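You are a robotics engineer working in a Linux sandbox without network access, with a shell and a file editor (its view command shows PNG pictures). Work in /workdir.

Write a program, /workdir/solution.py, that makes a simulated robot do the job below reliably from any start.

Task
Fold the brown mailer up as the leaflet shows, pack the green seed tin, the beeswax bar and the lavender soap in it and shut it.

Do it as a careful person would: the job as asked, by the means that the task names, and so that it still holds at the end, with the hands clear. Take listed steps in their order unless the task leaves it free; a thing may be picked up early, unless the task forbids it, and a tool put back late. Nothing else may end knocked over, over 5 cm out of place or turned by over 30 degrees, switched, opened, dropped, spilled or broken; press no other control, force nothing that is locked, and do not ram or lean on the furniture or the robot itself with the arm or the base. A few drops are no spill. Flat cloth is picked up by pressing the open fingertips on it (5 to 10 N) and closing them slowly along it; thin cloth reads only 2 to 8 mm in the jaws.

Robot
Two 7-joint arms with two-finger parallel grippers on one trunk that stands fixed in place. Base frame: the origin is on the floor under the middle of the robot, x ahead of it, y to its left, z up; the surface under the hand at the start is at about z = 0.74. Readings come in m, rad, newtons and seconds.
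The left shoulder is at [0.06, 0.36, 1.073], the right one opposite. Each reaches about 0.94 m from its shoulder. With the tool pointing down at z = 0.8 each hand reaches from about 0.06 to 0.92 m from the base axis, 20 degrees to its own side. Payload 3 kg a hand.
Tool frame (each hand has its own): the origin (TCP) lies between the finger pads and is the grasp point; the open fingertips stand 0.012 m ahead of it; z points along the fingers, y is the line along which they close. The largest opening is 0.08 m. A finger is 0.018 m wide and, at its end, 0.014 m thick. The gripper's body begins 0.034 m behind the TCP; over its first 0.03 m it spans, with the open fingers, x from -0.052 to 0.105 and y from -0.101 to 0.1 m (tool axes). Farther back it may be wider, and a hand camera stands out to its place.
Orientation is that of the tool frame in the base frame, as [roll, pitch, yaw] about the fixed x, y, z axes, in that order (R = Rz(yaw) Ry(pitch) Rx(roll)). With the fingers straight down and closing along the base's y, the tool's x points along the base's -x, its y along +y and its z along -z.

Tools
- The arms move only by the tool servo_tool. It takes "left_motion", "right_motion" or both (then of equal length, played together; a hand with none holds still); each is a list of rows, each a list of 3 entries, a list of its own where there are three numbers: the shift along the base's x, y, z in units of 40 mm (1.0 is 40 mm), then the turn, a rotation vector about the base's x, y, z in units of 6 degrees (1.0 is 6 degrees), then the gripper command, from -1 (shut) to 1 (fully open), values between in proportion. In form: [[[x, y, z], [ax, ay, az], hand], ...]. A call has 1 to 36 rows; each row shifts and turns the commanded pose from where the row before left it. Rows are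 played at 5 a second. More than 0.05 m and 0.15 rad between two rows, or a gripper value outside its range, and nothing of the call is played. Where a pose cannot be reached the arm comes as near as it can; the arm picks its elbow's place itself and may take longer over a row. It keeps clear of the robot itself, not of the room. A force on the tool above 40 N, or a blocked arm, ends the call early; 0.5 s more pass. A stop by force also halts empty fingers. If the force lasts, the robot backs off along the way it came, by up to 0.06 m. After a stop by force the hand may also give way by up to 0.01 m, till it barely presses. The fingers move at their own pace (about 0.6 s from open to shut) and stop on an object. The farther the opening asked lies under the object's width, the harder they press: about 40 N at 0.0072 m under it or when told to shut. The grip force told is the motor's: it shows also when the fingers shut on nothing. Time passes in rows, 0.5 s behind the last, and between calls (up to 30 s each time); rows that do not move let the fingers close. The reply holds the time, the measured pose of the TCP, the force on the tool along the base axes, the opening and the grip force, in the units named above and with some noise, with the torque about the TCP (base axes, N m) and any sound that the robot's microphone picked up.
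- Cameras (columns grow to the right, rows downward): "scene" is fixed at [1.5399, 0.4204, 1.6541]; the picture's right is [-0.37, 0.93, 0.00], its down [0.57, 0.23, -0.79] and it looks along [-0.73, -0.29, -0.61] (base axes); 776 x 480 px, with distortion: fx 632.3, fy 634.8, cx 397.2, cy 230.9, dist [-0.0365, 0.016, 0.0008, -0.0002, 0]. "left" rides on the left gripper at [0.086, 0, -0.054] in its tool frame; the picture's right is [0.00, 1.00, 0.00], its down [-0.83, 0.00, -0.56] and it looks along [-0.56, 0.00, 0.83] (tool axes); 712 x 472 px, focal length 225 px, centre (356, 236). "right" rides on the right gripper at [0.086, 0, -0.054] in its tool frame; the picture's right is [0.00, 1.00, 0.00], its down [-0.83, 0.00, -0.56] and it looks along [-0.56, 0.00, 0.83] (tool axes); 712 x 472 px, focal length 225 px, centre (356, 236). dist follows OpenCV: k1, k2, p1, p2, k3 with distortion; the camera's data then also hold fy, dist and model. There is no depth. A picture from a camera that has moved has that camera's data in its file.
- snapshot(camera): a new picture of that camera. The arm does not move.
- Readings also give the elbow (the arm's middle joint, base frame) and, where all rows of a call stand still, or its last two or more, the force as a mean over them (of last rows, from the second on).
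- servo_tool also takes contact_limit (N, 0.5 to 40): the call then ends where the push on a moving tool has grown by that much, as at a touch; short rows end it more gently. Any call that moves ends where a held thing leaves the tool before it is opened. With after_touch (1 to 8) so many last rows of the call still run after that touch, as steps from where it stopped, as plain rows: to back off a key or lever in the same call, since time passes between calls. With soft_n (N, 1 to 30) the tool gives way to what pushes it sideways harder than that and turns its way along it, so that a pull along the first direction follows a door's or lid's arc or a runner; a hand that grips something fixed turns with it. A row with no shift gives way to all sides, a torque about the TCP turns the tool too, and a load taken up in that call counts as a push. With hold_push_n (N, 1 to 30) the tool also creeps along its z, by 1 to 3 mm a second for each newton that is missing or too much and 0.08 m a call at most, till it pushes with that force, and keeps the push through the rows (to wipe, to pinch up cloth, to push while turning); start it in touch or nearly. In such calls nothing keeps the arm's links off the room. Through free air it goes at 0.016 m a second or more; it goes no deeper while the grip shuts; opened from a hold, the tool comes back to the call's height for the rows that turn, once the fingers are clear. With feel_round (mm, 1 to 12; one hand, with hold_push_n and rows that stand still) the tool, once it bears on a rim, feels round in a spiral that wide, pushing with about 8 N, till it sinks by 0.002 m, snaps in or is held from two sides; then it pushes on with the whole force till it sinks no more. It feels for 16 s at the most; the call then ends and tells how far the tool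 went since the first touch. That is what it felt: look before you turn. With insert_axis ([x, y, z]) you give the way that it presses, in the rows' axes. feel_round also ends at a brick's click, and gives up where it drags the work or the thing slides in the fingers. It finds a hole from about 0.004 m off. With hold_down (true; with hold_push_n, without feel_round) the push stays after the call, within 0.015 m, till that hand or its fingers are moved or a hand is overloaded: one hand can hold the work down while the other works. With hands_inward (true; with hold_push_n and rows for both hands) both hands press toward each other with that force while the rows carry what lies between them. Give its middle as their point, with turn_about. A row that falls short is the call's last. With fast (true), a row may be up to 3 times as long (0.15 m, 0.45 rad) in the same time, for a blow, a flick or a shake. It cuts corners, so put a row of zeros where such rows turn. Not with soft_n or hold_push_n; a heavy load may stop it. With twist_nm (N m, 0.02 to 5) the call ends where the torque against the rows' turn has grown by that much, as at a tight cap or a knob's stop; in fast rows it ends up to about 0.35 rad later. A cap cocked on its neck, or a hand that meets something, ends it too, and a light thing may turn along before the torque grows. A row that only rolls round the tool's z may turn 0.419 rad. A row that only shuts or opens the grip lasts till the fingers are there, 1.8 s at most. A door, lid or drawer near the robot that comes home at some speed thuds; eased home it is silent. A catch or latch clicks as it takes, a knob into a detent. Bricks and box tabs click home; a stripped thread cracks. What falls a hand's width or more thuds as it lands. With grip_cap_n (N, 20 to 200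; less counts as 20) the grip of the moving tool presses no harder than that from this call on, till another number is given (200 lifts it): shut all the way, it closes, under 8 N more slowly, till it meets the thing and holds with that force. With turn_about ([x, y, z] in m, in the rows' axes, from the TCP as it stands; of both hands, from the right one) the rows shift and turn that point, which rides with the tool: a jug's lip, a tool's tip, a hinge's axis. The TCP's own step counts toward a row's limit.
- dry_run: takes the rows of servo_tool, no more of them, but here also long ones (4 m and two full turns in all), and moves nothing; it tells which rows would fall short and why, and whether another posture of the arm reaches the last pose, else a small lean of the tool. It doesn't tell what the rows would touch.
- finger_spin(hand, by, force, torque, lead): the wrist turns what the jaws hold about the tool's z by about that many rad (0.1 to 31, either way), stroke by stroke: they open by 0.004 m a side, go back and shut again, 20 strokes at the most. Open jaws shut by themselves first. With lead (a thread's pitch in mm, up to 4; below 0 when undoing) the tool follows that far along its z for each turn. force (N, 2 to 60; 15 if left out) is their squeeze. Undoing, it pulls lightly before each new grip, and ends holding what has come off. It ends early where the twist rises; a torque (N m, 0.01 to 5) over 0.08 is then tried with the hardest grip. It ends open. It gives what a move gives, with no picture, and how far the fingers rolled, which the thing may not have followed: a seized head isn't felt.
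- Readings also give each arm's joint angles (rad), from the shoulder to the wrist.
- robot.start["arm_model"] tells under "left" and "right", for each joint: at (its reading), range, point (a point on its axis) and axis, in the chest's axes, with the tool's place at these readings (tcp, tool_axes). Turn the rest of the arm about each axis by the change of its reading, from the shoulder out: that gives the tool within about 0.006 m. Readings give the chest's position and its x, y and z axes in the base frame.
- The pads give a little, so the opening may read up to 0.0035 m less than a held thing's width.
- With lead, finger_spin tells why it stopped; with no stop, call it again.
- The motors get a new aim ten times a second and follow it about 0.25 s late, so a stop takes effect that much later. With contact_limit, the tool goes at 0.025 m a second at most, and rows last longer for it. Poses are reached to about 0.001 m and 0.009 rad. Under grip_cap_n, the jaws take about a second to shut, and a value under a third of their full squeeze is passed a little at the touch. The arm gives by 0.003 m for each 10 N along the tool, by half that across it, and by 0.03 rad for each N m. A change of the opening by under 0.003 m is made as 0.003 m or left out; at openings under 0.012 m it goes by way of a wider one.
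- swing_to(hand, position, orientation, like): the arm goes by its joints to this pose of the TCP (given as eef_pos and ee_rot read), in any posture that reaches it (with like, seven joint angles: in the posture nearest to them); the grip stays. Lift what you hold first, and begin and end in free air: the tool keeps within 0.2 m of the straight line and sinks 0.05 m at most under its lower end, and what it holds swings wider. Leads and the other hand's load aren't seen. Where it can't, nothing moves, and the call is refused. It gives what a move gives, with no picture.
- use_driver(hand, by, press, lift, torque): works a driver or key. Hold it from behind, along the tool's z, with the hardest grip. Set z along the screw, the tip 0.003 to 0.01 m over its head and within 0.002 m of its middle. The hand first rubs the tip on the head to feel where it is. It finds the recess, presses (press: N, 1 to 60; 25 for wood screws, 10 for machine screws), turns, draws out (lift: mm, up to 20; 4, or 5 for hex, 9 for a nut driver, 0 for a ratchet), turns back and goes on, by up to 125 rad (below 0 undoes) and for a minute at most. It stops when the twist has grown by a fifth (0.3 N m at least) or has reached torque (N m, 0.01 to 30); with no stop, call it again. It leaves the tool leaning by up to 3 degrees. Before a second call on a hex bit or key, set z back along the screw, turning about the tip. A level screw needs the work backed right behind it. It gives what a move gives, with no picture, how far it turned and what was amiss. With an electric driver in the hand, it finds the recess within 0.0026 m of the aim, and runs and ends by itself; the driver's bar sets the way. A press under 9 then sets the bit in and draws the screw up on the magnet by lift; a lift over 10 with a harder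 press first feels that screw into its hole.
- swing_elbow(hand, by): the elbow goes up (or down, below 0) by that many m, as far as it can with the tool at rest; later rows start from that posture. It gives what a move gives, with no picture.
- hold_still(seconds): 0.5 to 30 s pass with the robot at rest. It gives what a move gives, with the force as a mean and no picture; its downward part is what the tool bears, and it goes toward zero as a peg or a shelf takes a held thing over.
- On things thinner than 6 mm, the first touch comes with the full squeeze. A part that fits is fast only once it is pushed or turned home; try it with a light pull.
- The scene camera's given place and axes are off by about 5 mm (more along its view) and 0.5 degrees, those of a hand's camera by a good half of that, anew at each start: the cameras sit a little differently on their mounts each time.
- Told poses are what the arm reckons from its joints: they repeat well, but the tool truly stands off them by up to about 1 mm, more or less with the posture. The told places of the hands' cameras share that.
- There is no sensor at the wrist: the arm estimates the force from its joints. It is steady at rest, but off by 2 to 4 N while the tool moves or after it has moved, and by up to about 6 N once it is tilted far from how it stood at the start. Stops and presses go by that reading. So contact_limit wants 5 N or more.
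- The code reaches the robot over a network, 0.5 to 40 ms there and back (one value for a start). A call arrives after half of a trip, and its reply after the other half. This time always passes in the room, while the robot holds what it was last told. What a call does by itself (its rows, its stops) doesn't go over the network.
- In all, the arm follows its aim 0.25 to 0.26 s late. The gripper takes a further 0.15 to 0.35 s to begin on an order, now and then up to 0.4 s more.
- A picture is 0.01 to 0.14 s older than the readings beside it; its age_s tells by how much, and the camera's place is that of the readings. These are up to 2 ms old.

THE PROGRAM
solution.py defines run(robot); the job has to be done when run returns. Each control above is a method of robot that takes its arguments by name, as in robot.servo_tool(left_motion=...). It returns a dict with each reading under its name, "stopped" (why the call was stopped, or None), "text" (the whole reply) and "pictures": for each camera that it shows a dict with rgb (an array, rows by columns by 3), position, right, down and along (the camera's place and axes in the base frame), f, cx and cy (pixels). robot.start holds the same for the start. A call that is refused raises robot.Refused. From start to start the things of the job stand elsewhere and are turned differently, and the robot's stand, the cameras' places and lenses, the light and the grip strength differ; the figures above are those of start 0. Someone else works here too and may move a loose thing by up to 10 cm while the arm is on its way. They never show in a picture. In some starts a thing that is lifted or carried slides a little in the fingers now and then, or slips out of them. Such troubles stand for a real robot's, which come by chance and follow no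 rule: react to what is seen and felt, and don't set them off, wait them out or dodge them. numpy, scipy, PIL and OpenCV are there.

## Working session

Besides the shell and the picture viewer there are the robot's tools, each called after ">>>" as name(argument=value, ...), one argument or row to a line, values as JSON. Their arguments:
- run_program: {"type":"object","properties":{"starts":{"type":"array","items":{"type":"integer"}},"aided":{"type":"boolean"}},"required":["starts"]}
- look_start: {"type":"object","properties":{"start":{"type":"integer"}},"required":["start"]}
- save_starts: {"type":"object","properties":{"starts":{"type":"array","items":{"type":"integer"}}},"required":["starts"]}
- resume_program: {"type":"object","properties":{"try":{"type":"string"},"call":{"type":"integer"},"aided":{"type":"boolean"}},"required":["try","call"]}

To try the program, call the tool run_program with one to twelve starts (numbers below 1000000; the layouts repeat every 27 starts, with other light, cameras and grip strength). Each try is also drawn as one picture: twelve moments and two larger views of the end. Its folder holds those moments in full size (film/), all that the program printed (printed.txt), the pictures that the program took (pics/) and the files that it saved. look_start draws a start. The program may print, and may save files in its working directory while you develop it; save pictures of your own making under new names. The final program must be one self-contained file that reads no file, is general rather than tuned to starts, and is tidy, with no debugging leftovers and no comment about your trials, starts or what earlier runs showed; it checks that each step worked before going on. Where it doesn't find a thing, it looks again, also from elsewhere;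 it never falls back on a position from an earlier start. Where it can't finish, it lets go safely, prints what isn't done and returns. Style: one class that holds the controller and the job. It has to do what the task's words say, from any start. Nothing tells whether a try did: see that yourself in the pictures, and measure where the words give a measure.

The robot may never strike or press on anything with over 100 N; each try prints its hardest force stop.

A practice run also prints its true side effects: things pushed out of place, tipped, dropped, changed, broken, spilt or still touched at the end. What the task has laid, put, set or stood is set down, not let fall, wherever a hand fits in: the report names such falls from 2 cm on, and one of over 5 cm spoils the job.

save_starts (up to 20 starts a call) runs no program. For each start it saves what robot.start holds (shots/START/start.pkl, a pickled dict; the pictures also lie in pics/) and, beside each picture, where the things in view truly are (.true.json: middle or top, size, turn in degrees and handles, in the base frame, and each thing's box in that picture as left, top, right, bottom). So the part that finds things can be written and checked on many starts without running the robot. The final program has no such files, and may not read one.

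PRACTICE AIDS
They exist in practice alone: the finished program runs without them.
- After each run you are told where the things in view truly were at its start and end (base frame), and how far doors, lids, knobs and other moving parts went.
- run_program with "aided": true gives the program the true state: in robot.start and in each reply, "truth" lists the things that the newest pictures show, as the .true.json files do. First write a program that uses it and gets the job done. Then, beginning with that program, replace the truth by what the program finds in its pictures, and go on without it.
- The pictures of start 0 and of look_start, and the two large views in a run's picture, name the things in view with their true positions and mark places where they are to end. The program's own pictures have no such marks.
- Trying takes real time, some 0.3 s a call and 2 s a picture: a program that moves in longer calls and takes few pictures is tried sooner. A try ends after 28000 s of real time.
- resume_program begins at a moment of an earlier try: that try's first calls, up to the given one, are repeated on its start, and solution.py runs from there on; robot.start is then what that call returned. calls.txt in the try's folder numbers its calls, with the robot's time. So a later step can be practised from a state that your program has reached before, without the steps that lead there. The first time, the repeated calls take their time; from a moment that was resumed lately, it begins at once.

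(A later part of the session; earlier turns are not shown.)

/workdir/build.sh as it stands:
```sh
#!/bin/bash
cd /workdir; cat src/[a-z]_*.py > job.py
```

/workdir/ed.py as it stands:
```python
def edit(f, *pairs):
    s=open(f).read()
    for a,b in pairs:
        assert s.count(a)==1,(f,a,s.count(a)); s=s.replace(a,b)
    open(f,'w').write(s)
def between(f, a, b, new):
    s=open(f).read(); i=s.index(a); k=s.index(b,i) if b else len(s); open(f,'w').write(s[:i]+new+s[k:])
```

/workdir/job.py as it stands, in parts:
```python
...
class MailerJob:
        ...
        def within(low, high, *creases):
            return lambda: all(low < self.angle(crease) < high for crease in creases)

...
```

```bash
cd /workdir && sed -n 1,330p src/f_fold.py
```

```text
    # ------------------------------------------------------------------ poses about the mailer

    @staticmethod
    def finger_extent(axes, normal):
        """How far the shut fingertips reach from their middle along a direction."""
        return 9.6 * abs(normal @ axes[:, 0]) + 12 * abs(normal @ axes[:, 1])

    @staticmethod
    def on_wall(side, angle, radius, lean, x=0.0, camera=None, extent=8.0):
        """Fingertips against the outside of the front (-1) or back (1) wall, at a radius from its crease."""
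        y = 51.5 + radius * cos(angle) + 1.5 * sin(angle) + extent * cos(lean)
        z = 1.5 + radius * sin(angle) - 1.5 * cos(angle) - extent * sin(lean)
        return np.array([x, side * y, z]), down(90 * side if camera is None else camera, lean * side), 0

    def on_ear(self, side, wall, wall_angle, angle, radius, height, axes):
        """Fingertips against the outside of an ear of the front (-1) or back (1) wall."""
        up = np.array([0, wall * cos(wall_angle), sin(wall_angle)])
        inward = np.array([0, -wall * sin(wall_angle), cos(wall_angle)])
        out = np.array([side, 0, 0])
        normal = out * sin(angle) - inward * cos(angle)
        touch = (side * 90, wall * 51.5, 1.5) + up * height + radius * (out * cos(angle) + inward * sin(angle))
        return touch + normal * (1.5 + self.finger_extent(axes, normal)), axes, 0

    @staticmethod
    def tilted(side, tilt, pose):
        """A pose carried along as one side of the mailer is raised about the opposite edge of its floor."""
        spin, edge = turn(y=-side * tilt), np.array([-side * 93, 0, 0])
        return (edge + spin @ (pose[0] - edge), spin @ pose[1], *pose[2:])

    def on_flap(self, side, outer, bend, radius, lean, deeper=0.0, tilt=0.0, y=0.0, gap=0.0, out=0.0):
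        """The back of a finger against a side flap's inner wall, which is bent against its outer wall."""
        x, z = (93.3, 1.5) + sum(length * np.array([cos(angle), sin(angle)]) for length, angle in (
            (58, outer), (6.9, outer + bend / 2), (radius, outer + bend), (1.5, outer + bend - 90)))
        axes = down(-90, 0, side * lean)
        touch = self.tilted(side, tilt, (np.array([side * x, y, z]), axes))[0]
        behind = (12 + gap / 2) * np.array([side * cos(lean), 0, -sin(lean)])
        return touch + behind + deeper * axes[:, 2] + (side * out, 0, 0), axes, gap

    @staticmethod
    def astride(side, x, z, gap, lean=0.0):
        """The jaws astride a side wall, with the outer finger's pad at x and z."""
        return np.array([side * (x - gap / 2 * cos(lean)), 0, z + gap / 2 * sin(lean)]), down(-90, 0, side * lean)

    @staticmethod
    def on_lid(angle, height):
        """A point up the lid, which stands at an angle, and the ways up it and out of its inside."""
        up = np.array([0, -sin(angle - 1.5), cos(angle - 1.5)])
        return (0, 53, 59.5) + height * up, up, np.array([0, -up[2], up[1]])

    def on_wing(self, side, angle, height, radius, lid, swivel, out=0.0):
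        """A corner of the fingertips against the outside of a wing."""
        point, _, forward = self.on_lid(lid, height)
        outward = np.array([side, 0, 0])
        normal = outward * sin(angle) - forward * cos(angle)
        axes = turn(z=side * swivel) @ down(90 - 90 * side, 0, 42 * side)
        corner = axes @ (np.tanh(4 * normal @ axes) * (9.6, 12, 0))
        touch = point + outward * (82 + out) + radius * (outward * cos(angle) + forward * sin(angle))
        return touch + corner + normal * (1.5 + self.finger_extent(axes, normal) - normal @ corner), axes, 0

    def on_tuck(self, lid, angle, radius, lean, off=0.0, deeper=0.0):
        """An edge of the fingertips on the outside of the tuck flap."""
        _, along, inward = self.on_lid(lid + angle, 0)
        axes = down(-90, -lean)
        touch = self.on_lid(lid, 99.6)[0] + radius * along - (1.5 + off) * inward + (0, deeper, 0)
        return touch + axes @ (-9 * np.tanh(8 * inward @ axes[:, 0]), 0, 0.6), axes, 0

    def round_tuck(self, lid, angle):
        """The jaws on both faces of the tuck flap, from its left corner."""
        along = self.on_lid(lid + angle, 0)[1]
        return self.on_lid(lid, 99.6)[0] + 26 * along + (-58, 0, 0), turn(x=lid + angle - 1.5) @ down(0, 0, -55)

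    def round_front(self, x, camera, lean=0.0, height=38.0):
        """The jaws on both faces of the front wall, from above."""
        angle = np.clip(self.angle("front"), 78, 92)
        return np.array([x, -51.5 - (height + 5) / np.tan(np.radians(angle)), height]), down(camera, angle - 90, lean)

    # ------------------------------------------------------------------ holding and moving the mailer

    def take_hold(self, hand, pose, *then, partner=()):
        """Close the jaws on card at the pose that a function gives, after a close look."""
        def back(distance):
            tip, axes = pose()
            return tip - distance * axes[:, 2], axes, 36

        self.come(hand, raised(back(35), 35), pose(), *then, partner=partner)
        self.look()
        self.work(hand, back(35))
        if self.work(hand, pose(), step=8, contact_limit=7):
            raise RuntimeError("the fingers came down on the card")
        self.grip(hand, 0)
        if not 1.2 < self.opening(hand) < 14:
            raise RuntimeError("the jaws missed the card")

    def front_hold(self, hand):
        side = SIDE[hand]
        return self.round_front(-56 * side, 90 + 90 * side, -30 * side)

    @staticmethod
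    def side_hold(hand):
        return np.array([-90.0 * SIDE[hand], -22, 42]), down(-90, -38)

    def settle(self, poses, outline, yaw):
        """Move the mailer to where these poses can be taken, unless they can be here."""
        upright = self.angle("front") > 66
        yaw = yaw if upright and abs(wrap(self.yaw - yaw - 5)) > 18 else self.yaw
        near = self.centre if yaw == self.yaw else np.array([max(self.work_place[0][0], 560 - yaw / 1.7), self.centre[1], 0])
        stations = self.stations(poses, outline, yaw, near, stay=35 * (yaw == self.yaw), swivels=(0, -10, 10) if upright else (0,))
        place, yaw = self.first_free(stations)
        if np.linalg.norm(place - self.centre) < 13 and yaw == self.yaw:
            return
        if upright:
            self.carry(place, yaw)
        else:
            self.drag(place)
        self.review()

    def drag(self, place):
        """Slide the mailer along under a fingertip on its floor."""
        way = [(np.array([0, -8, 6]) + t * self.local(place), down(-90)) for t in np.linspace(0, 1, 4)]
        hand = min(HANDS, key=lambda hand: self.effort(hand, [self.world(pose) for pose in way]))
        self.make_way(hand, place)
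        self.pin(hand, *way[0][0][:2], way[0][1], 9, *way)
        self.shift(hand, 1.08 * (place - self.centre), step=6)
        self.state[:2] = place[:2]
        self.lift_off(100)

    def carry(self, place, yaw):
        """Move and turn the mailer by its front wall, just clear of the table."""
        by = wrap(yaw - self.yaw)
        options = []
        for hand, camera in itertools.product(HANDS, (0, 180)):
            tip, axes = self.round_front(0, camera)
            way = [((place - self.centre) * t @ turn(z=self.yaw) + turn(z=by * t) @ tip + 7 * UP, turn(z=by * t) @ axes)
                   for t in np.linspace(0, 1, 7)]
            cost = self.effort(hand, [self.world(pose) for pose in way])
            room = min(self.hand_room(*self.world(pose)) for pose in way)
            options.append((cost + 8 * max(0, 15 - room), hand, camera, way))
        _, hand, camera, way = min(options, key=lambda option: option[0])
        self.make_way(hand, place)
        self.take_hold(hand, lambda: self.round_front(0, camera), *way)
        tip, axes = self.aim[hand]
        by, start = wrap(yaw - self.yaw), self.centre
        way = [(start + (place - start) * t + turn(z=by * t) @ (tip - start), turn(z=by * t) @ axes) for t in np.linspace(0, 1, 7)]
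        try:
            stop = self.go(hand, *[raised(pose, 7) for pose in way], step=14, sweep=4)
        finally:
            by = turn_between(axes, self.pose(hand)[1])[2]
            self.state[:3] = *(self.pose(hand)[0] + turn(z=by) @ (start - tip))[:2], self.yaw + by
        if stop:
            raise RuntimeError(stop)
        self.go(hand, way[-1], step=2, contact_limit=8)
        self.let_go(hand)

    # ------------------------------------------------------------------ laying the blank out

    def plan_work(self):
        """Choose where the blank is to lie, and map how far each cell of the table is out of the work's way."""
        circle = [(233 * cos(angle), 37 + 233 * sin(angle), 0) for angle in range(0, 360, 15)]
        poses = {"right": [(PIVOT, down(-90, -8)), self.on_wall(-1, 1, 68, 3, 30), self.on_wall(-1, 1, 66, 0, 30, 0),
                           self.on_wall(-1, 55, 45, 22, 30), self.on_wall(-1, 135, 45, 24, 30)],
                 "left": [(np.array([-25, 12, 6]), down(90, 22)), self.on_wall(1, 8, 215, 42)]}
        self.work_place = place, yaw = self.stations(poses, circle, 0, np.array([560, self.centre[1], 0]), GOODS)[0][1:]
        _, aside, turned = self.stations(self.crease_poses(), BLANK, yaw, place, GOODS, stay=35)[0]
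        pivot = place + turn(z=yaw) @ PIVOT
        drag = pivot - self.world((PIVOT, np.eye(3)))[0]
        free = np.any([self.footprint(self.centre + t * drag, self.yaw) | self.footprint(place + 1.1 * t * (aside - place), turned)
                       for t in np.linspace(0, 1, 5)], 0)
        free |= self.stencil([self.oblong(110, 420, 210)], place, yaw)
        free |= (np.linalg.norm(GRID - pivot[:2], axis=2) < 233) | self.stencil([self.oblong(220, 470, 20)], place, 0)
        behind = (GRID[..., 0] > place[0]) & (np.abs(GRID[..., 1] - place[1]) < 200)
        self.siding = self.distance_to(free | behind)

    def lay_out(self):
        """Pin the blank with one fingertip, drag it to its place and push it round the pin with the other hand."""
        place, yaw = self.work_place
        goal = place + turn(z=yaw) @ PIVOT
        for _ in range(24):
            pivot = self.centre + turn(z=self.yaw) @ PIVOT
            drag, by = goal - pivot, wrap(yaw - self.yaw)
            there = np.linalg.norm(drag) < 16
            if there and abs(by) < 5:
                break
            hand = "right" if there or self.spare_reach("right", pivot, down(-90, -8)) > 12 else "left"
            axes = down(90 * SIDE[hand], 8 * SIDE[hand])
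            if hand != self.pressing or np.linalg.norm(self.aim[hand][0] - pivot) > 32:
                if self.pressing:
                    self.lift_off(40)
                if self.aim[hand][0][2] > 60 or np.linalg.norm(self.aim[hand][0] - pivot) > 120:
                    self.park(OTHER[hand], least=350 if hand == "left" else -np.inf)
                    pushes = [(goal + 200 * turn(z=angle)[:, 0], down(90)) for angle in (130, 80, 30) if hand == "right"]
                    self.travel(hand, (pivot + 70 * UP, axes, 0), (pivot, axes), (goal, axes), partner=pushes)
                    self.look()
                pivot = self.centre + turn(z=self.yaw) @ PIVOT
                self.go(hand, (pivot + 30 * UP, axes), (pivot + 6 * UP, axes), step=15)
                self.press(hand, 9)
                self.look()
            elif there:
                self.push_round(1.1 * by)
            else:
                self.go(hand, (self.aim[hand][0] + drag * (1.15, 1.15, 0), axes), step=6)
                self.state[:2] += drag[:2]
                self.look()
        if self.pressing:
            self.lift_off(50)
        self.review()
        if self.in_the_way():
            self.clear_table()

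    def push_round(self, by):
        """One stroke of the left fingertips on an edge of the blank, round the pin of the right ones."""
        sense = np.sign(by)
        pin = self.pose("right")[0] * (1, 1, 0)
        edges = (((188, -47), (0, -1), 70), ((-188, 47), (0, 1), 70), ((81, 224), (1, 0), 45), ((-137, -76), (-1, 0), 40),
                 ((101, -105.7), (0.07, -1), 20), ((-118, 191), (-0.3, 0.95), 14))
        other = self.spheres("right", self.joints("right"))
        options = []
        for (edge, normal, most), camera in itertools.product(edges, (60, 90, 120)):
            point, normal = (np.array([sense * x, y, 0]) @ turn(z=-self.yaw) for x, y in (edge, normal))
            arm = self.centre + point - pin
            axes, way = down(camera), []
            for angle in np.linspace(0, np.clip(by, -most, most), int(min(abs(by), most) / 6) + 2):
                spin = turn(z=angle)
                tip = pin + spin @ (arm + normal * self.finger_extent(axes, spin @ normal)) + 0.6 * UP
                spoke, outward = bearing(tip - pin), np.hypot(*(tip - SHOULDER["left"])[:2])
                beside = abs(wrap(spoke - camera)) < 75 and wrap(spoke - bearing(pin - SHOULDER["left"]) - 60) > -8
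                balls = np.vstack([self.hand_at(tip + rise * UP, axes) for rise in (0, 70, 140)])
                room = min(self.hand_room(tip, axes), self.apart(balls, other).min() - 12, outward - 315)
                if not beside or min(self.spare_reach("left", tip, axes), room) < 12:
                    break
                way.append((tip, axes, 0))
                reached = angle
            if len(way) > 1:
                cost = self.posture("left", way[::4] + way[-1:])[0] / 3 + 100 * (edge in self.balked)
                options.append((abs(reached) - cost, abs(reached), way, edge, normal))
        for _, angle, way, edge, normal in sorted(options, key=lambda option: -option[0]):
            start = way[0][0] + 10 * normal, *way[0][1:]
            end = way[-1][0] + 10 * turn(z=sense * angle) @ normal, *way[-1][1:]
            if any(self.routes("left", [raised(start, 50), start, *way[::4]])):
                break
        else:
            raise RuntimeError("no edge of the blank is in reach")
        self.balked.add(edge)
        self.travel("left", raised(start, 50), start, *way[::4])
        away = end[0] + (end[0] - pin) / 8 + 90 * UP, end[1]
        self.go("left", raised(start, 10), raised(start, 4), step=12)
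        self.go("left", start, *way, end, step=7)
        self.go("left", raised(end, 20), away, step=12)
        self.balked.clear()
        by = 0.9 * sense * angle
        self.state[:3] = *(pin + turn(z=by) @ (self.centre - pin) - angle / 3.5 * turn(z=by / 2) @ normal)[:2], self.yaw + by
        self.look()

    # ------------------------------------------------------------------ front and back walls

    def pin(self, hand, x, y, axes, force, *then, partner=()):
        """Come over a point of the mailer, look, and press it on the table."""
        low = np.array([x, y, 11.0]), axes, 0
        self.come(hand, raised(low, 80), low, *then, partner=partner)
        self.look()
        self.work(hand, raised(low, 40), low, step=15)
        self.press(hand, force)

    def rub(self, angle, radius=55):
        return self.on_wall(-1, angle, radius, -1, 30, 0, 12)

    def rub_front_up(self):
        """Feel for the table and for the flat front wall's edge, press on that and rub it up."""
        self.come("right", raised(self.rub(0, 66), 60), self.rub(0), self.rub(40))
        self.look()
        self.work("right", raised(self.rub(0, 66), 8), step=12)
        self.work("right", raised(self.rub(0, 66), -3), step=2.5)
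        table = self.pose("right")[0][2]
        self.work("right", *[raised(self.rub(0, radius), table) for radius in (66, 54)], step=2.5)
        give = self.local(self.aim["right"][0] - self.pose("right")[0] + self.centre)[1]
        radius = np.clip(54 + give - 6, 49, 55)
        self.work("right", *[raised(self.rub(angle, radius), table) for angle in (0, 0, 4, 8, 15, 22, 30, 38)], step=2.5)
        self.wait(3)
        self.work("right", self.rub(28, 56), self.rub(18, 70), raised(self.rub(0, 70), 60), step=6)
        self.expect({"front": 15})
        self.look("front")

    def fold_front(self):
        """Raise the front wall's edge off the table, then get under it and bend it well past upright."""
        def bend(angle, radius=45, lean=24):
            return self.on_wall(-1, angle, radius, lean, 30, extent=10)

        self.pin("left", -25, 12, down(90, 22), 19, partner=[self.rub(0), self.rub(40), bend(35, 48, 20), bend(138)])
        for _ in range(3):
            if self.angle("front") < 11:
                self.rub_front_up()
        start = max(2, self.angle("front") - 20)
        way = [bend(*values) for values in ((2, 53.5, 3), (8, 53.5, 5), (16, 53.5, 8), (25, 52, 14), (35, 48, 20), (55, 45, 22),
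                                            (75,), (90,), (105,), (120,), (130,), (138,)) if values[0] >= start]
        outside = bend(start, 70, 3)
        self.come("right", raised(outside, 50), outside, *way[::3])
        self.work("right", raised(outside, 8), outside, step=12)
        self.work("right", *way, step=4.5)
        self.wait(6)
        self.work("right", *map(bend, (120, 100, 80, 60)), bend(60, 90), step=10)
        self.expect({"front": 80})
        self.lift_off(70)
        self.review("front")

    @staticmethod
    def crease_poses():
        """One hand on the flat back wall, and the other's way as it swings the floor up by the front wall."""
        swing = [(np.array([60, 51.5 - 103 * cos(angle) + 34 * sin(lean), 1.5 + 103 * sin(angle) + 34 * cos(lean)]), down(0, lean))
                 for angle, lean in ((0, -4), (10, -4), (20, -2), (35, 0), (50, 2), (65, 3), (80, 4), (90, 5), (96, 6))]
        return {"left": [(np.array([-65.0, 84, 6]), down(90, 22))], "right": swing}

    def crease_back(self):
        """The lid is too limp to lift the back wall by, so hold that flat and swing the floor up instead."""
        (presser,), way = self.crease_poses().values()
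        self.settle(self.crease_poses(), BLANK, 0)
        self.pin("left", *presser[0][:2], presser[1], 18, partner=way[2::2])
        self.take_hold("right", lambda: self.round_front(60, 0, height=35.5), *way[2::2])
        stop = self.work("right", *way, step=8)
        if not stop:
            self.wait(10)
            stop = self.work("right", *way[6:3:-1], step=8)
        if stop:
            raise RuntimeError(stop)
        self.lift_off(25)
        self.work("left", (np.array([-65, 130, 70]), presser[1]), (np.array([-65, 300, 90]), presser[1]))
        self.work("right", *way[3:0:-1], step=8)
        self.work("right", way[0], step=3, contact_limit=8)
        self.let_go("right", 40)
        self.expect({"front": 38, "back": 46})
        self.review("front", "back")
```

```bash
cd /workdir && sed -n 331,621p src/f_fold.py
```

```text
    def fold_walls(self):
        """Bend the back wall and then the front wall so far over that they spring back to upright."""
        def back(angle, radius=47, lean=42):
            return self.on_wall(1, angle, radius, lean)

        def front(angle, radius=47, lean=42):
            return self.on_wall(-1, angle, radius, lean)

        leaning = down(-90, -22)
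        holder = np.array([-10.0, -22, 14]), leaning
        outside = front(27, 70, 20)
        self.settle({"right": [(np.array([-10, -22, 3]), down(-90)), outside, front(90, 47, 26), front(150, 47, 35)],
                     "left": [back(8, 215), back(160, 47, 26)]}, BLANK, 0)
        under = [back(8, 215), back(10, 150), back(15, 110), back(25, 75)]
        self.pin("right", -10, -22, down(-90), 12, holder, outside, front(90, 47, 26), front(150),
                 partner=[under[0], back(90), back(150)])
        self.press("right", 19, self.world(holder)[1])
        self.come("left", raised(under[0], 160), *under, back(90))
        self.work("left", *under)
        self.work("left", back(40, 55), *map(back, (55, 70, 85, 100, 115, 130, 138, 144, 150)), step=6)
        self.wait(2)
        self.lift_off(14)
        self.work("right", (np.array([-10, -55, 70]), leaning), (np.array([0, -105, 75]), leaning), outside, step=12)
        self.work("left", back(148, 47, 34), back(152, 47, 30), back(156, 47, 28), back(160, 47, 26), step=3, sweep=2.5)
        self.wait(8)
        # Leaning late keeps the edges of the gripper, which push the lid aside, off the crease of the tuck flap.
        rising = (36, 54, 20), (48, 50, 20), (60, 47, 20), (75, 47, 21), (90, 47, 26), (105, 47, 34), (120,)
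        self.work("right", *[front(*values) for values in rising], step=5, sweep=3)
        self.move([self.world(back(*values)) for values in ((152, 47, 32), (144, 47, 38), (136,))],
                  [self.world(front(*values)) for values in ((128,), (136,), (143, 47, 40))], step=5, sweep=3)
        self.work("right", front(149, 47, 37), front(153, 47, 35), step=5, sweep=3)
        self.wait(12)
        ease = ((130,), (110,), (90,), (70, 50, 34), (45, 65, 25))
        self.move([self.world(back(*values)) for values in ease], [self.world(front(*values)) for values in ease], step=10)
        self.move([self.world(back(30, 110, 35)), self.world(back(40, 200, 25))], [self.world(front(60, 110, 15))])
        self.expect({"front": 86, "back": 85, "lid": -17})
        self.expect({(ear, side): -11 for ear in ("front ear", "back ear") for side in (1, -1)})
        self.review("front", "back", "lid")

    # ------------------------------------------------------------------ ears and side walls

    def fold_ears(self, side):
        """Hold the front wall with one hand and bend both ears of a side in with the other."""
        hand = "right" if side > 0 else "left"

        def back(angle, radius, height, swivel, lean_y, lean_x, wall):
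            return self.on_ear(side, 1, wall, angle, radius, height, down(-90 + side * swivel, lean_y, side * lean_x))

        def front(angle, radius, height, lean_y, lean_x):
            return self.on_ear(side, -1, 87, angle, radius, height, down(-90, lean_y, side * lean_x))

        def beside(x, y, z, axes=down(-90 + side * 20, -2, 25 * side)):
            return np.array([side * x, y, z]), axes, 0

        behind = [beside(175, 30, 100), beside(160, 60, 30), beside(158, 81, 16), beside(135, 81, 15)]
        backs = [back(*values) for values in (
            (15, 43, 14, 20, 0, 25, 85), (30, 41, 14, 15, 2, 25, 88), (45, 40, 14, 5, 0, 25, 88), (60, 39, 14, 0, -8, 25, 88),
            (75, 38, 15, 0, -13, 23, 88), (90, 36, 16, 0, -14, 20, 88), (120, 33, 18, 0, -14, 10, 83),
            (140, 31, 21, 0, -14, 5, 76), (155, 31, 23, 0, -12, 2, 70), (165, 31, 25, 0, -10, 0, 66))]
        fronts = [front(*values) for values in (
            (-28, 38, 24, -3, 18), (0, 36, 24, -3, 18), (30, 35, 24, -3, 20), (60, 34, 24, -3, 22), (90, 34, 24, -3, 22),
            (120, 33, 24, 0, 16), (140, 33, 26, 0, 12), (155, 33, 28, 2, 10), (165, 33, 29, 3, 8))]
        poses = self.roll_poses(side)
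        poses[hand] += [behind[2], backs[-1], fronts[0]]
        self.settle(poses, FLAPS, -90)
        way = behind + backs[::3] + fronts[::4]
        self.take_hold(OTHER[hand], partial(self.front_hold, OTHER[hand]), partner=way)
        self.come(hand, *way)
        self.look()
        if self.angle(("back ear", side)) < 80:
            self.work(hand, *behind[1:], step=12)
            self.work(hand, *backs, step=7)
            self.wait(10)
            away = beside(120, 8, 25, down(-90, -14, 20 * side)), beside(135, -20, 75, fronts[0][1])
            self.work(hand, *backs[7:4:-1], *away, step=9)
            self.expect({("back ear", side): 97, "back": 69})
        if self.angle(("front ear", side)) < 80:
            self.work(hand, raised(fronts[0], 50), fronts[0], step=15)
            self.work(hand, *fronts[1:], step=7)
            self.wait(10)
            self.work(hand, *fronts[6:3:-1], beside(120, -22, 30, fronts[4][1]), beside(135, -30, 100, fronts[4][1]), step=9)
            self.expect({("front ear", side): 98})
        self.let_go(OTHER[hand])
        self.review(("back ear", side), ("front ear", side), "back")

    def right_back_wall(self, hand):
        """Bending the ears has pushed the back wall out: pull it upright again by one of them."""
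        side = -SIDE[hand]
        crease = np.array([0, 51.5, 1.5])

        def on_ear(wall):
            spin = turn(x=wall - 69)
            return crease + spin @ (side * 86, -9.5, 40.5), spin @ down(-90, 8)

        wall = self.angle("back")
        self.come(hand, (*raised(on_ear(wall), 55), 28), on_ear(wall), on_ear(97))
        self.work(hand, on_ear(wall), step=10)
        self.grip(hand, 0, 20)
        self.work(hand, *map(on_ear, np.linspace(wall, 97, 4)), step=4, sweep=4)
        self.wait(8)
        self.grip(hand, 24)
        self.shift(hand, back=45, step=12)
        self.expect({"back": 85, ("back ear", side): 91})

    def roll_poses(self, side):
        hand = "right" if side > 0 else "left"
        return {hand: [self.on_flap(side, 0, 0, 56.4, 25, 10, 10, -22, out=15), self.astride(side, 96, 10, 20)],
                OTHER[hand]: [self.front_hold(OTHER[hand])]}

    def roll_side(self, side):
        """Stand a side flap up, roll it over the ears and press its tab into the slot in the floor."""
        hand = "right" if side > 0 else "left"
        holder, clicks = OTHER[hand], self.clicks
        self.settle(self.roll_poses(side), FLAPS, -90)
        self.take_hold(holder, partial(self.front_hold, holder), partner=self.roll_poses(side)[hand])
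        if self.angle("back") < 82:
            self.right_back_wall(hand)

        def flap(*values, **named):
            return self.on_flap(side, *values, **named)

        under = flap(0, 0, 56.4, 25, 10, 10, -22, out=15)
        if self.angle(("outer", side)) < 25:
            self.come(hand, raised(under, 70), under, flap(60, 40, 44, 18), self.astride(side, 96, 10, 20))
            self.look()
            hold = self.local(self.aim[holder][0]), turn(z=-self.yaw) @ self.aim[holder][1]
            self.move(**{hand: [self.world(under)], holder: [self.world(self.tilted(side, 10, hold))]}, step=12, sweep=2)
            lift = ((0, 0, 10, 10), (10, 2, 11, 7), (20, 8, 11, 3), (30, 15, 11, 0), (42, 24, 11, 0))
            self.move(**{hand: [self.world(flap(outer, bend, 56.4, 25, deeper, tilt, -22)) for outer, bend, deeper, tilt in lift],
                         holder: [self.world(self.tilted(side, values[3], hold)) for values in lift]}, step=6, sweep=1.2)
            over = ((52, 33, 22, -18), (62, 42, 18, -12), (75, 52, 12, -6), (88, 65, 6, 0), (92, 80, 3, 0))
            self.work(hand, *[flap(outer, bend, 44, lean, y=y) for outer, bend, lean, y in over], step=8)
            self.wait(5)
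            self.work(hand, flap(75, 62, 44, 10), flap(60, 52, 44, 12), flap(45, 45, 44, 12), flap(45, 45, 44, 12, out=25), step=12)
        else:
            self.come(hand, raised(flap(35, 45, 44, 12, out=35), 80), self.astride(side, 96, 10, 20))
            self.work(hand, flap(35, 45, 44, 12, out=35), step=12)
        self.work(hand, flap(45, 45, 44, 12, out=25, gap=54), step=12)
        self.grip(hand, 54)
        self.work(hand, *[flap(outer, bend, 46, 12, gap=54) for outer, bend in ((50, 50), (62, 55), (78, 65), (88, 78))], step=8)
        self.work(hand, self.astride(side, 103, 50, 54, 12), self.astride(side, 96.5, 48, 54, 12), step=4)
        for x, z, gap, lean in ((96.5, 38, 52, 6), (96.5, 30, 42, 0), (96.5, 24, 32, 0), (96, 21, 22, 0), (96, 21, 15, 0)):
            self.insist(hand, self.astride(side, x, z, gap, lean), step=4)
            self.grip(hand, gap)
        self.insist(hand, self.astride(side, 95.5, 21, 10), step=4)
        self.grip(hand, 0, 20)
        self.insist(hand, self.astride(side, 95.5, 9, 10), step=1.5)
        self.grip(hand, 24)
        upright = down(-90)
        self.work(hand, (np.array([side * 90, 0, 30]), upright), (np.array([side * 88, 0, 85]), upright), step=10)
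        self.grip(hand, 0)
        square = {(part, side): 90 for part in ("outer", "top", "inner", "front ear", "back ear")}
        self.expect({**square, "front": 89, "back": 89})
        self.let_go(holder)
        self.work(hand, (np.array([side * 88, 0, 68]), upright), step=10)
        for z in (53, 49.5, 46.5):
            self.work(hand, (np.array([side * 88, 0, z]), upright), step=1.5)
            if self.clicks > clicks:
                self.locked.update(square)
                break
        self.work(hand, (np.array([side * 88, 0, 62]), upright), (np.array([side * 88, 0, 100]), upright), step=12)
        self.review(("outer", side))

    def insist(self, hand, pose, **options):
        """Go to a pose about the mailer, also where the card slides in the jaws on the way."""
        for _ in range(4):
            if not self.work(hand, pose, **options):
                return

    # ------------------------------------------------------------------ the lid

    def fold_wing(self, side):
        """Hold the far side wall and bend a wing round until it springs back to just inside square."""
        hand = "right" if side > 0 else "left"
        lid = self.angle("lid")

        def wing(*values, **named):
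            return self.on_wing(side, *values, **named)

        start = min(-25, self.angle(("wing", side)) - 25)
        behind = [wing(start, 48, 38, lid, 0, out=45), wing(start, 48, 38, lid, 0)]
        # A flat wing draws the lid forward at first; one that has been bent before only pushes it back.
        drawn = (4, 10, 12, 12, 2, -5, -9, -11) if self.angle(("wing", side)) < 45 else (0, 0, 0, 0, -6, -12, -17, -20)
        way = [wing(angle, height, radius, lid + by, swivel) for by, (angle, height, radius, swivel) in zip(drawn, (
            (10, 48, 38, 0), (30, 45, 37, -5), (55, 40, 35, -20), (90, 34, 33, -45),
            (120, 30, 32, -62), (140, 30, 32, -72), (150, 30, 32, -78), (155, 30, 32, -79)))]
        self.settle({hand: [behind[0], way[3], way[-1]], OTHER[hand]: [self.side_hold(OTHER[hand])]}, BOX, -90)
        self.take_hold(OTHER[hand], partial(self.side_hold, OTHER[hand]), partner=behind + way[1::2])
        self.come(hand, (np.array([side * 200, -20, 140]), behind[0][1], 0), *behind, *way[1::2])
        self.look()
        self.work(hand, behind[0])
        self.work(hand, behind[1], *way, step=8)
        self.wait(10)
        clear = wing(75, 34, 38, lid + 2, -45)
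        self.work(hand, way[5], way[4], wing(90, 34, 33, lid + 2, -45), clear, step=10)
        self.work(hand, (clear[0] + (side * 60, -60, 30), clear[1]))
        self.expect({("wing", side): 96})
        self.let_go(OTHER[hand], 32)
        self.review(("wing", side), "lid")

    def fold_tuck(self):
        """Take the tuck flap by its faces and turn it forward."""
        way = [self.round_tuck(*values) for values in ((-28, 25), (-30, 50), (-30, 75), (-30, 90), (-30, 100))]
        poses = [self.round_tuck(-17, 0), *way[::2]]
        self.settle({"left": poses, "right": [self.side_hold("right")]}, BOX, -90)
        self.take_hold("right", partial(self.side_hold, "right"), partner=poses)
        self.take_hold("left", lambda: self.round_tuck(self.angle("lid"), self.angle("tuck")), *way[::2])
        self.work("left", *way, step=8, sweep=4.5)
        self.wait(8)
        self.work("left", self.round_tuck(-28, 80), self.round_tuck(-26, 60), step=8, sweep=4.5)
        self.let_go("left")
        self.expect({"tuck": 53})
        self.let_go("right", 32)
        self.review("tuck", "lid")

    def shut(self):
        """Bring the lid down with one hand, steady it with the other while the flap is tucked in, and press it home."""
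        def stop(z, y=64.5):
            return np.array([0, y, z]), down(90, 2), 0

        def on_top(z):
            return np.array([0, -37, z]), down(-90, -25), 0

        self.settle({"right": [self.on_tuck(-17, 53, 30, 0, 50), self.on_tuck(69, 111, 24, 30, deeper=-22), on_top(60)],
                     "left": [stop(11), stop(130, 100)]}, BOX, 0)
        lid, tuck = self.angle("lid"), self.angle("tuck")
        stages = (4, 70, 34, 0), (20, 76, 34, 0), (35, 78, 34, 0), (45, 78, 34, 10)
        farther = [values for values in stages if values[0] > lid + 12]
        sweep = [self.on_tuck(*values) for values in ((lid, tuck, 34, 0), (lid + 8, tuck + 9, 34, 0), *farther, (50, 78, 32, 15))]
        self.come("right", raised(self.on_tuck(lid, tuck, 30, 0, 15), 40), *sweep[::2], self.on_tuck(52, 118, 30, 30), on_top(60),
                  partner=[stop(130, 120), stop(11)])
        self.work("right", self.on_tuck(lid, tuck, 30, 0, 15))
        self.work("right", *sweep, step=8)
        self.expect({"lid": 52, "tuck": 62})
        self.come("left", stop(130, 120), stop(11))
        self.look("lid", "tuck")
        self.work("left", stop(90, 78), step=20)
        self.work("left", stop(44, 78), stop(44), stop(34), step=5)
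        afresh = ((48, 50, 26, 10, 6), (48, 50, 34, 5, 6), (50, 62, 34, 5), (50, 78, 32, 15))
        self.work("right", *[self.on_tuck(*values) for values in afresh], step=5)
        lag = 0.0
        for values, z in (((52, 95, 30, 25), 34), ((52, 110, 30, 30), 34), ((52, 118, 30, 30), 34), ((52, 118, 30, 30), 34),
                          ((57, 117, 28, 30), 29.5), ((62, 115, 26, 30), 25), ((66, 113, 25, 30), 21.5), ((69, 111, 24, 30), 19)):
            self.move([self.world(stop(z))], [self.world(self.on_tuck(*values, deeper=lag))], step=4)
            give = {hand: self.local(self.pose(hand)[0]) - self.local(self.aim[hand][0]) for hand in HANDS}
            lag = give["left"][1] - give["right"][1]
            if lag > 14:
                raise RuntimeError("the tuck flap does not give")
        toward = turn(z=self.yaw)[:, 1]
        self.shift("right", -18 * toward, step=4)
        self.shift("right", -22 * toward + 40 * UP, step=10)
        self.work("left", stop(11), step=3)
        self.work("right", on_top(110))
        self.work("right", on_top(85), step=8)
        self.work("right", on_top(60), step=2.5)
        self.work("left", stop(11, 72), stop(100, 85), step=20)
        self.wait(5)
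        self.work("right", on_top(75), step=3)
        self.work("right", on_top(120))
        self.expect({"lid": 91, "tuck": 92})
        self.review("lid", "tuck")

    # ------------------------------------------------------------------ the job

    def steps(self):
        """The job in the leaflet's order: what each step is, how it is done, how to tell that it is, and the creases it works."""
        def laid_out():
            return abs(wrap(self.yaw - self.work_place[1])) < 9 and np.linalg.norm(self.centre - self.work_place[0]) < 25

        def within(low, high, *creases):
            return lambda: all(low < self.angle(crease) < high for crease in creases)

        yield "finding the things", self.survey, lambda: self.siding is not None, ()
        yield "making room", self.clear_table, lambda: not self.in_the_way(), ()
        yield "laying the blank out", self.lay_out, laid_out, ()
        yield "raising the front wall", self.fold_front, within(68, 100, "front"), ("front",)
        yield "creasing the back wall", self.crease_back, within(28, 100, "back"), ("front", "back")
        yield "standing both walls up", self.fold_walls, within(79, 100, "front", "back"), ("front", "back", "lid")
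        for side in (1, -1):
            ears = ("back ear", side), ("front ear", side)
            yield "folding the ears in", partial(self.fold_ears, side), within(84, 125, *ears), ("back", *ears)
        for side in (-1, 1):
            flap = ("outer", side), ("top", side), ("inner", side)
            yield "locking a side wall", partial(self.roll_side, side), partial(self.locked.issuperset, flap), ("back", *flap)
        for side in (1, -1):
            yield "folding a wing", partial(self.fold_wing, side), within(86, 115, ("wing", side)), ("lid", ("wing", side))
        yield "folding the tuck flap", self.fold_tuck, within(35, 90, "tuck"), ("lid", "tuck")
        for name in PLACES:
            yield "packing the " + name, partial(self.pack, name), lambda name=name: name not in self.goods, ()
        yield "shutting the lid", self.shut, lambda: self.angle("lid") > 86 and self.angle("tuck") > 72, ("lid", "tuck")
```

```bash
cd /workdir && cp -r src bak/src_078 && cat > /tmp/e1.py <<'EOF'
from ed import edit
edit("src/f_fold.py",
 ('''        yield "finding the things", self.survey''', '''        called = {1: "right", -1: "left"}
        yield "finding the things", self.survey'''),
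 ('''yield "folding the ears in", partial''', '''yield f"folding the {called[side]} ears in", partial'''),
 ('''            yield "locking a side wall", partial(self.roll_side, side), partial(self.locked.issuperset, flap), ("back", *flap)''',
  '''            locked = partial(self.locked.issuperset, flap)
            yield f"locking the {called[side]} wall", partial(self.roll_side, side), locked, ("back", *flap)'''),
 ('''            yield "folding a wing", partial(self.fold_wing, side), within(86, 115, ("wing", side)), ("lid", ("wing", side))''',
  '''            wing = "wing", side
            yield f"folding the {called[side]} wing", partial(self.fold_wing, side), within(86, 115, wing), ("lid", wing)'''))
EOF
PYTHONPATH=.:$PYTHONPATH python3 /tmp/e1.py && ./build.sh && cp job.py solution.py && diff bak/src_078/f_fold.py src/f_fold.py; python3 -c "import solution; print('ok')"; awk 'length>132' solution.py | wc -l; grep -n "open(\|truth\|imwrite\|print(" solution.py; cat mall.sh
```

```text
602a603
>         called = {1: "right", -1: "left"}
611c612
<             yield "folding the ears in", partial(self.fold_ears, side), within(84, 125, *ears), ("back", *ears)
---
>             yield f"folding the {called[side]} ears in", partial(self.fold_ears, side), within(84, 125, *ears), ("back", *ears)
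614c615,616
<             yield "locking a side wall", partial(self.roll_side, side), partial(self.locked.issuperset, flap), ("back", *flap)
---
>             locked = partial(self.locked.issuperset, flap)
>             yield f"locking the {called[side]} wall", partial(self.roll_side, side), locked, ("back", *flap)
616c618,619
<             yield "folding a wing", partial(self.fold_wing, side), within(86, 115, ("wing", side)), ("lid", ("wing", side))
---
>             wing = "wing", side
>             yield f"folding the {called[side]} wing", partial(self.fold_wing, side), within(86, 115, wing), ("lid", wing)
ok
0
215:    def footprint(self, *place):
690:        blank = self.distance_to(self.footprint())
1125:            yield spot + 3 * self.at(self.footprint(), spot) * UP
1347:        free = np.any([self.footprint(self.centre + t * drag, self.yaw) | self.footprint(place + 1.1 * t * (aside - place), turned)
1852:            print(f"{name}: {trouble}")
1869:                print("Not done: " + ", ".join(name for name, *_ in steps[index:]))
1871:        print("The mailer is folded, packed and shut.")
#!/bin/bash
# mall.sh [first [last]]
cd /workdir; ./build.sh; a=${1:-0}; b=${2:-26}
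python3 mock.py $(seq $a 2 $b) > /tmp/m1.txt 2>&1 & python3 mock.py $(seq $((a+1)) 2 $b) > /tmp/m2.txt 2>&1; wait; cat /tmp/m1.txt /tmp/m2.txt | grep -v ' == ' | sort -n -s -k1,1 | cut -c1-250
```

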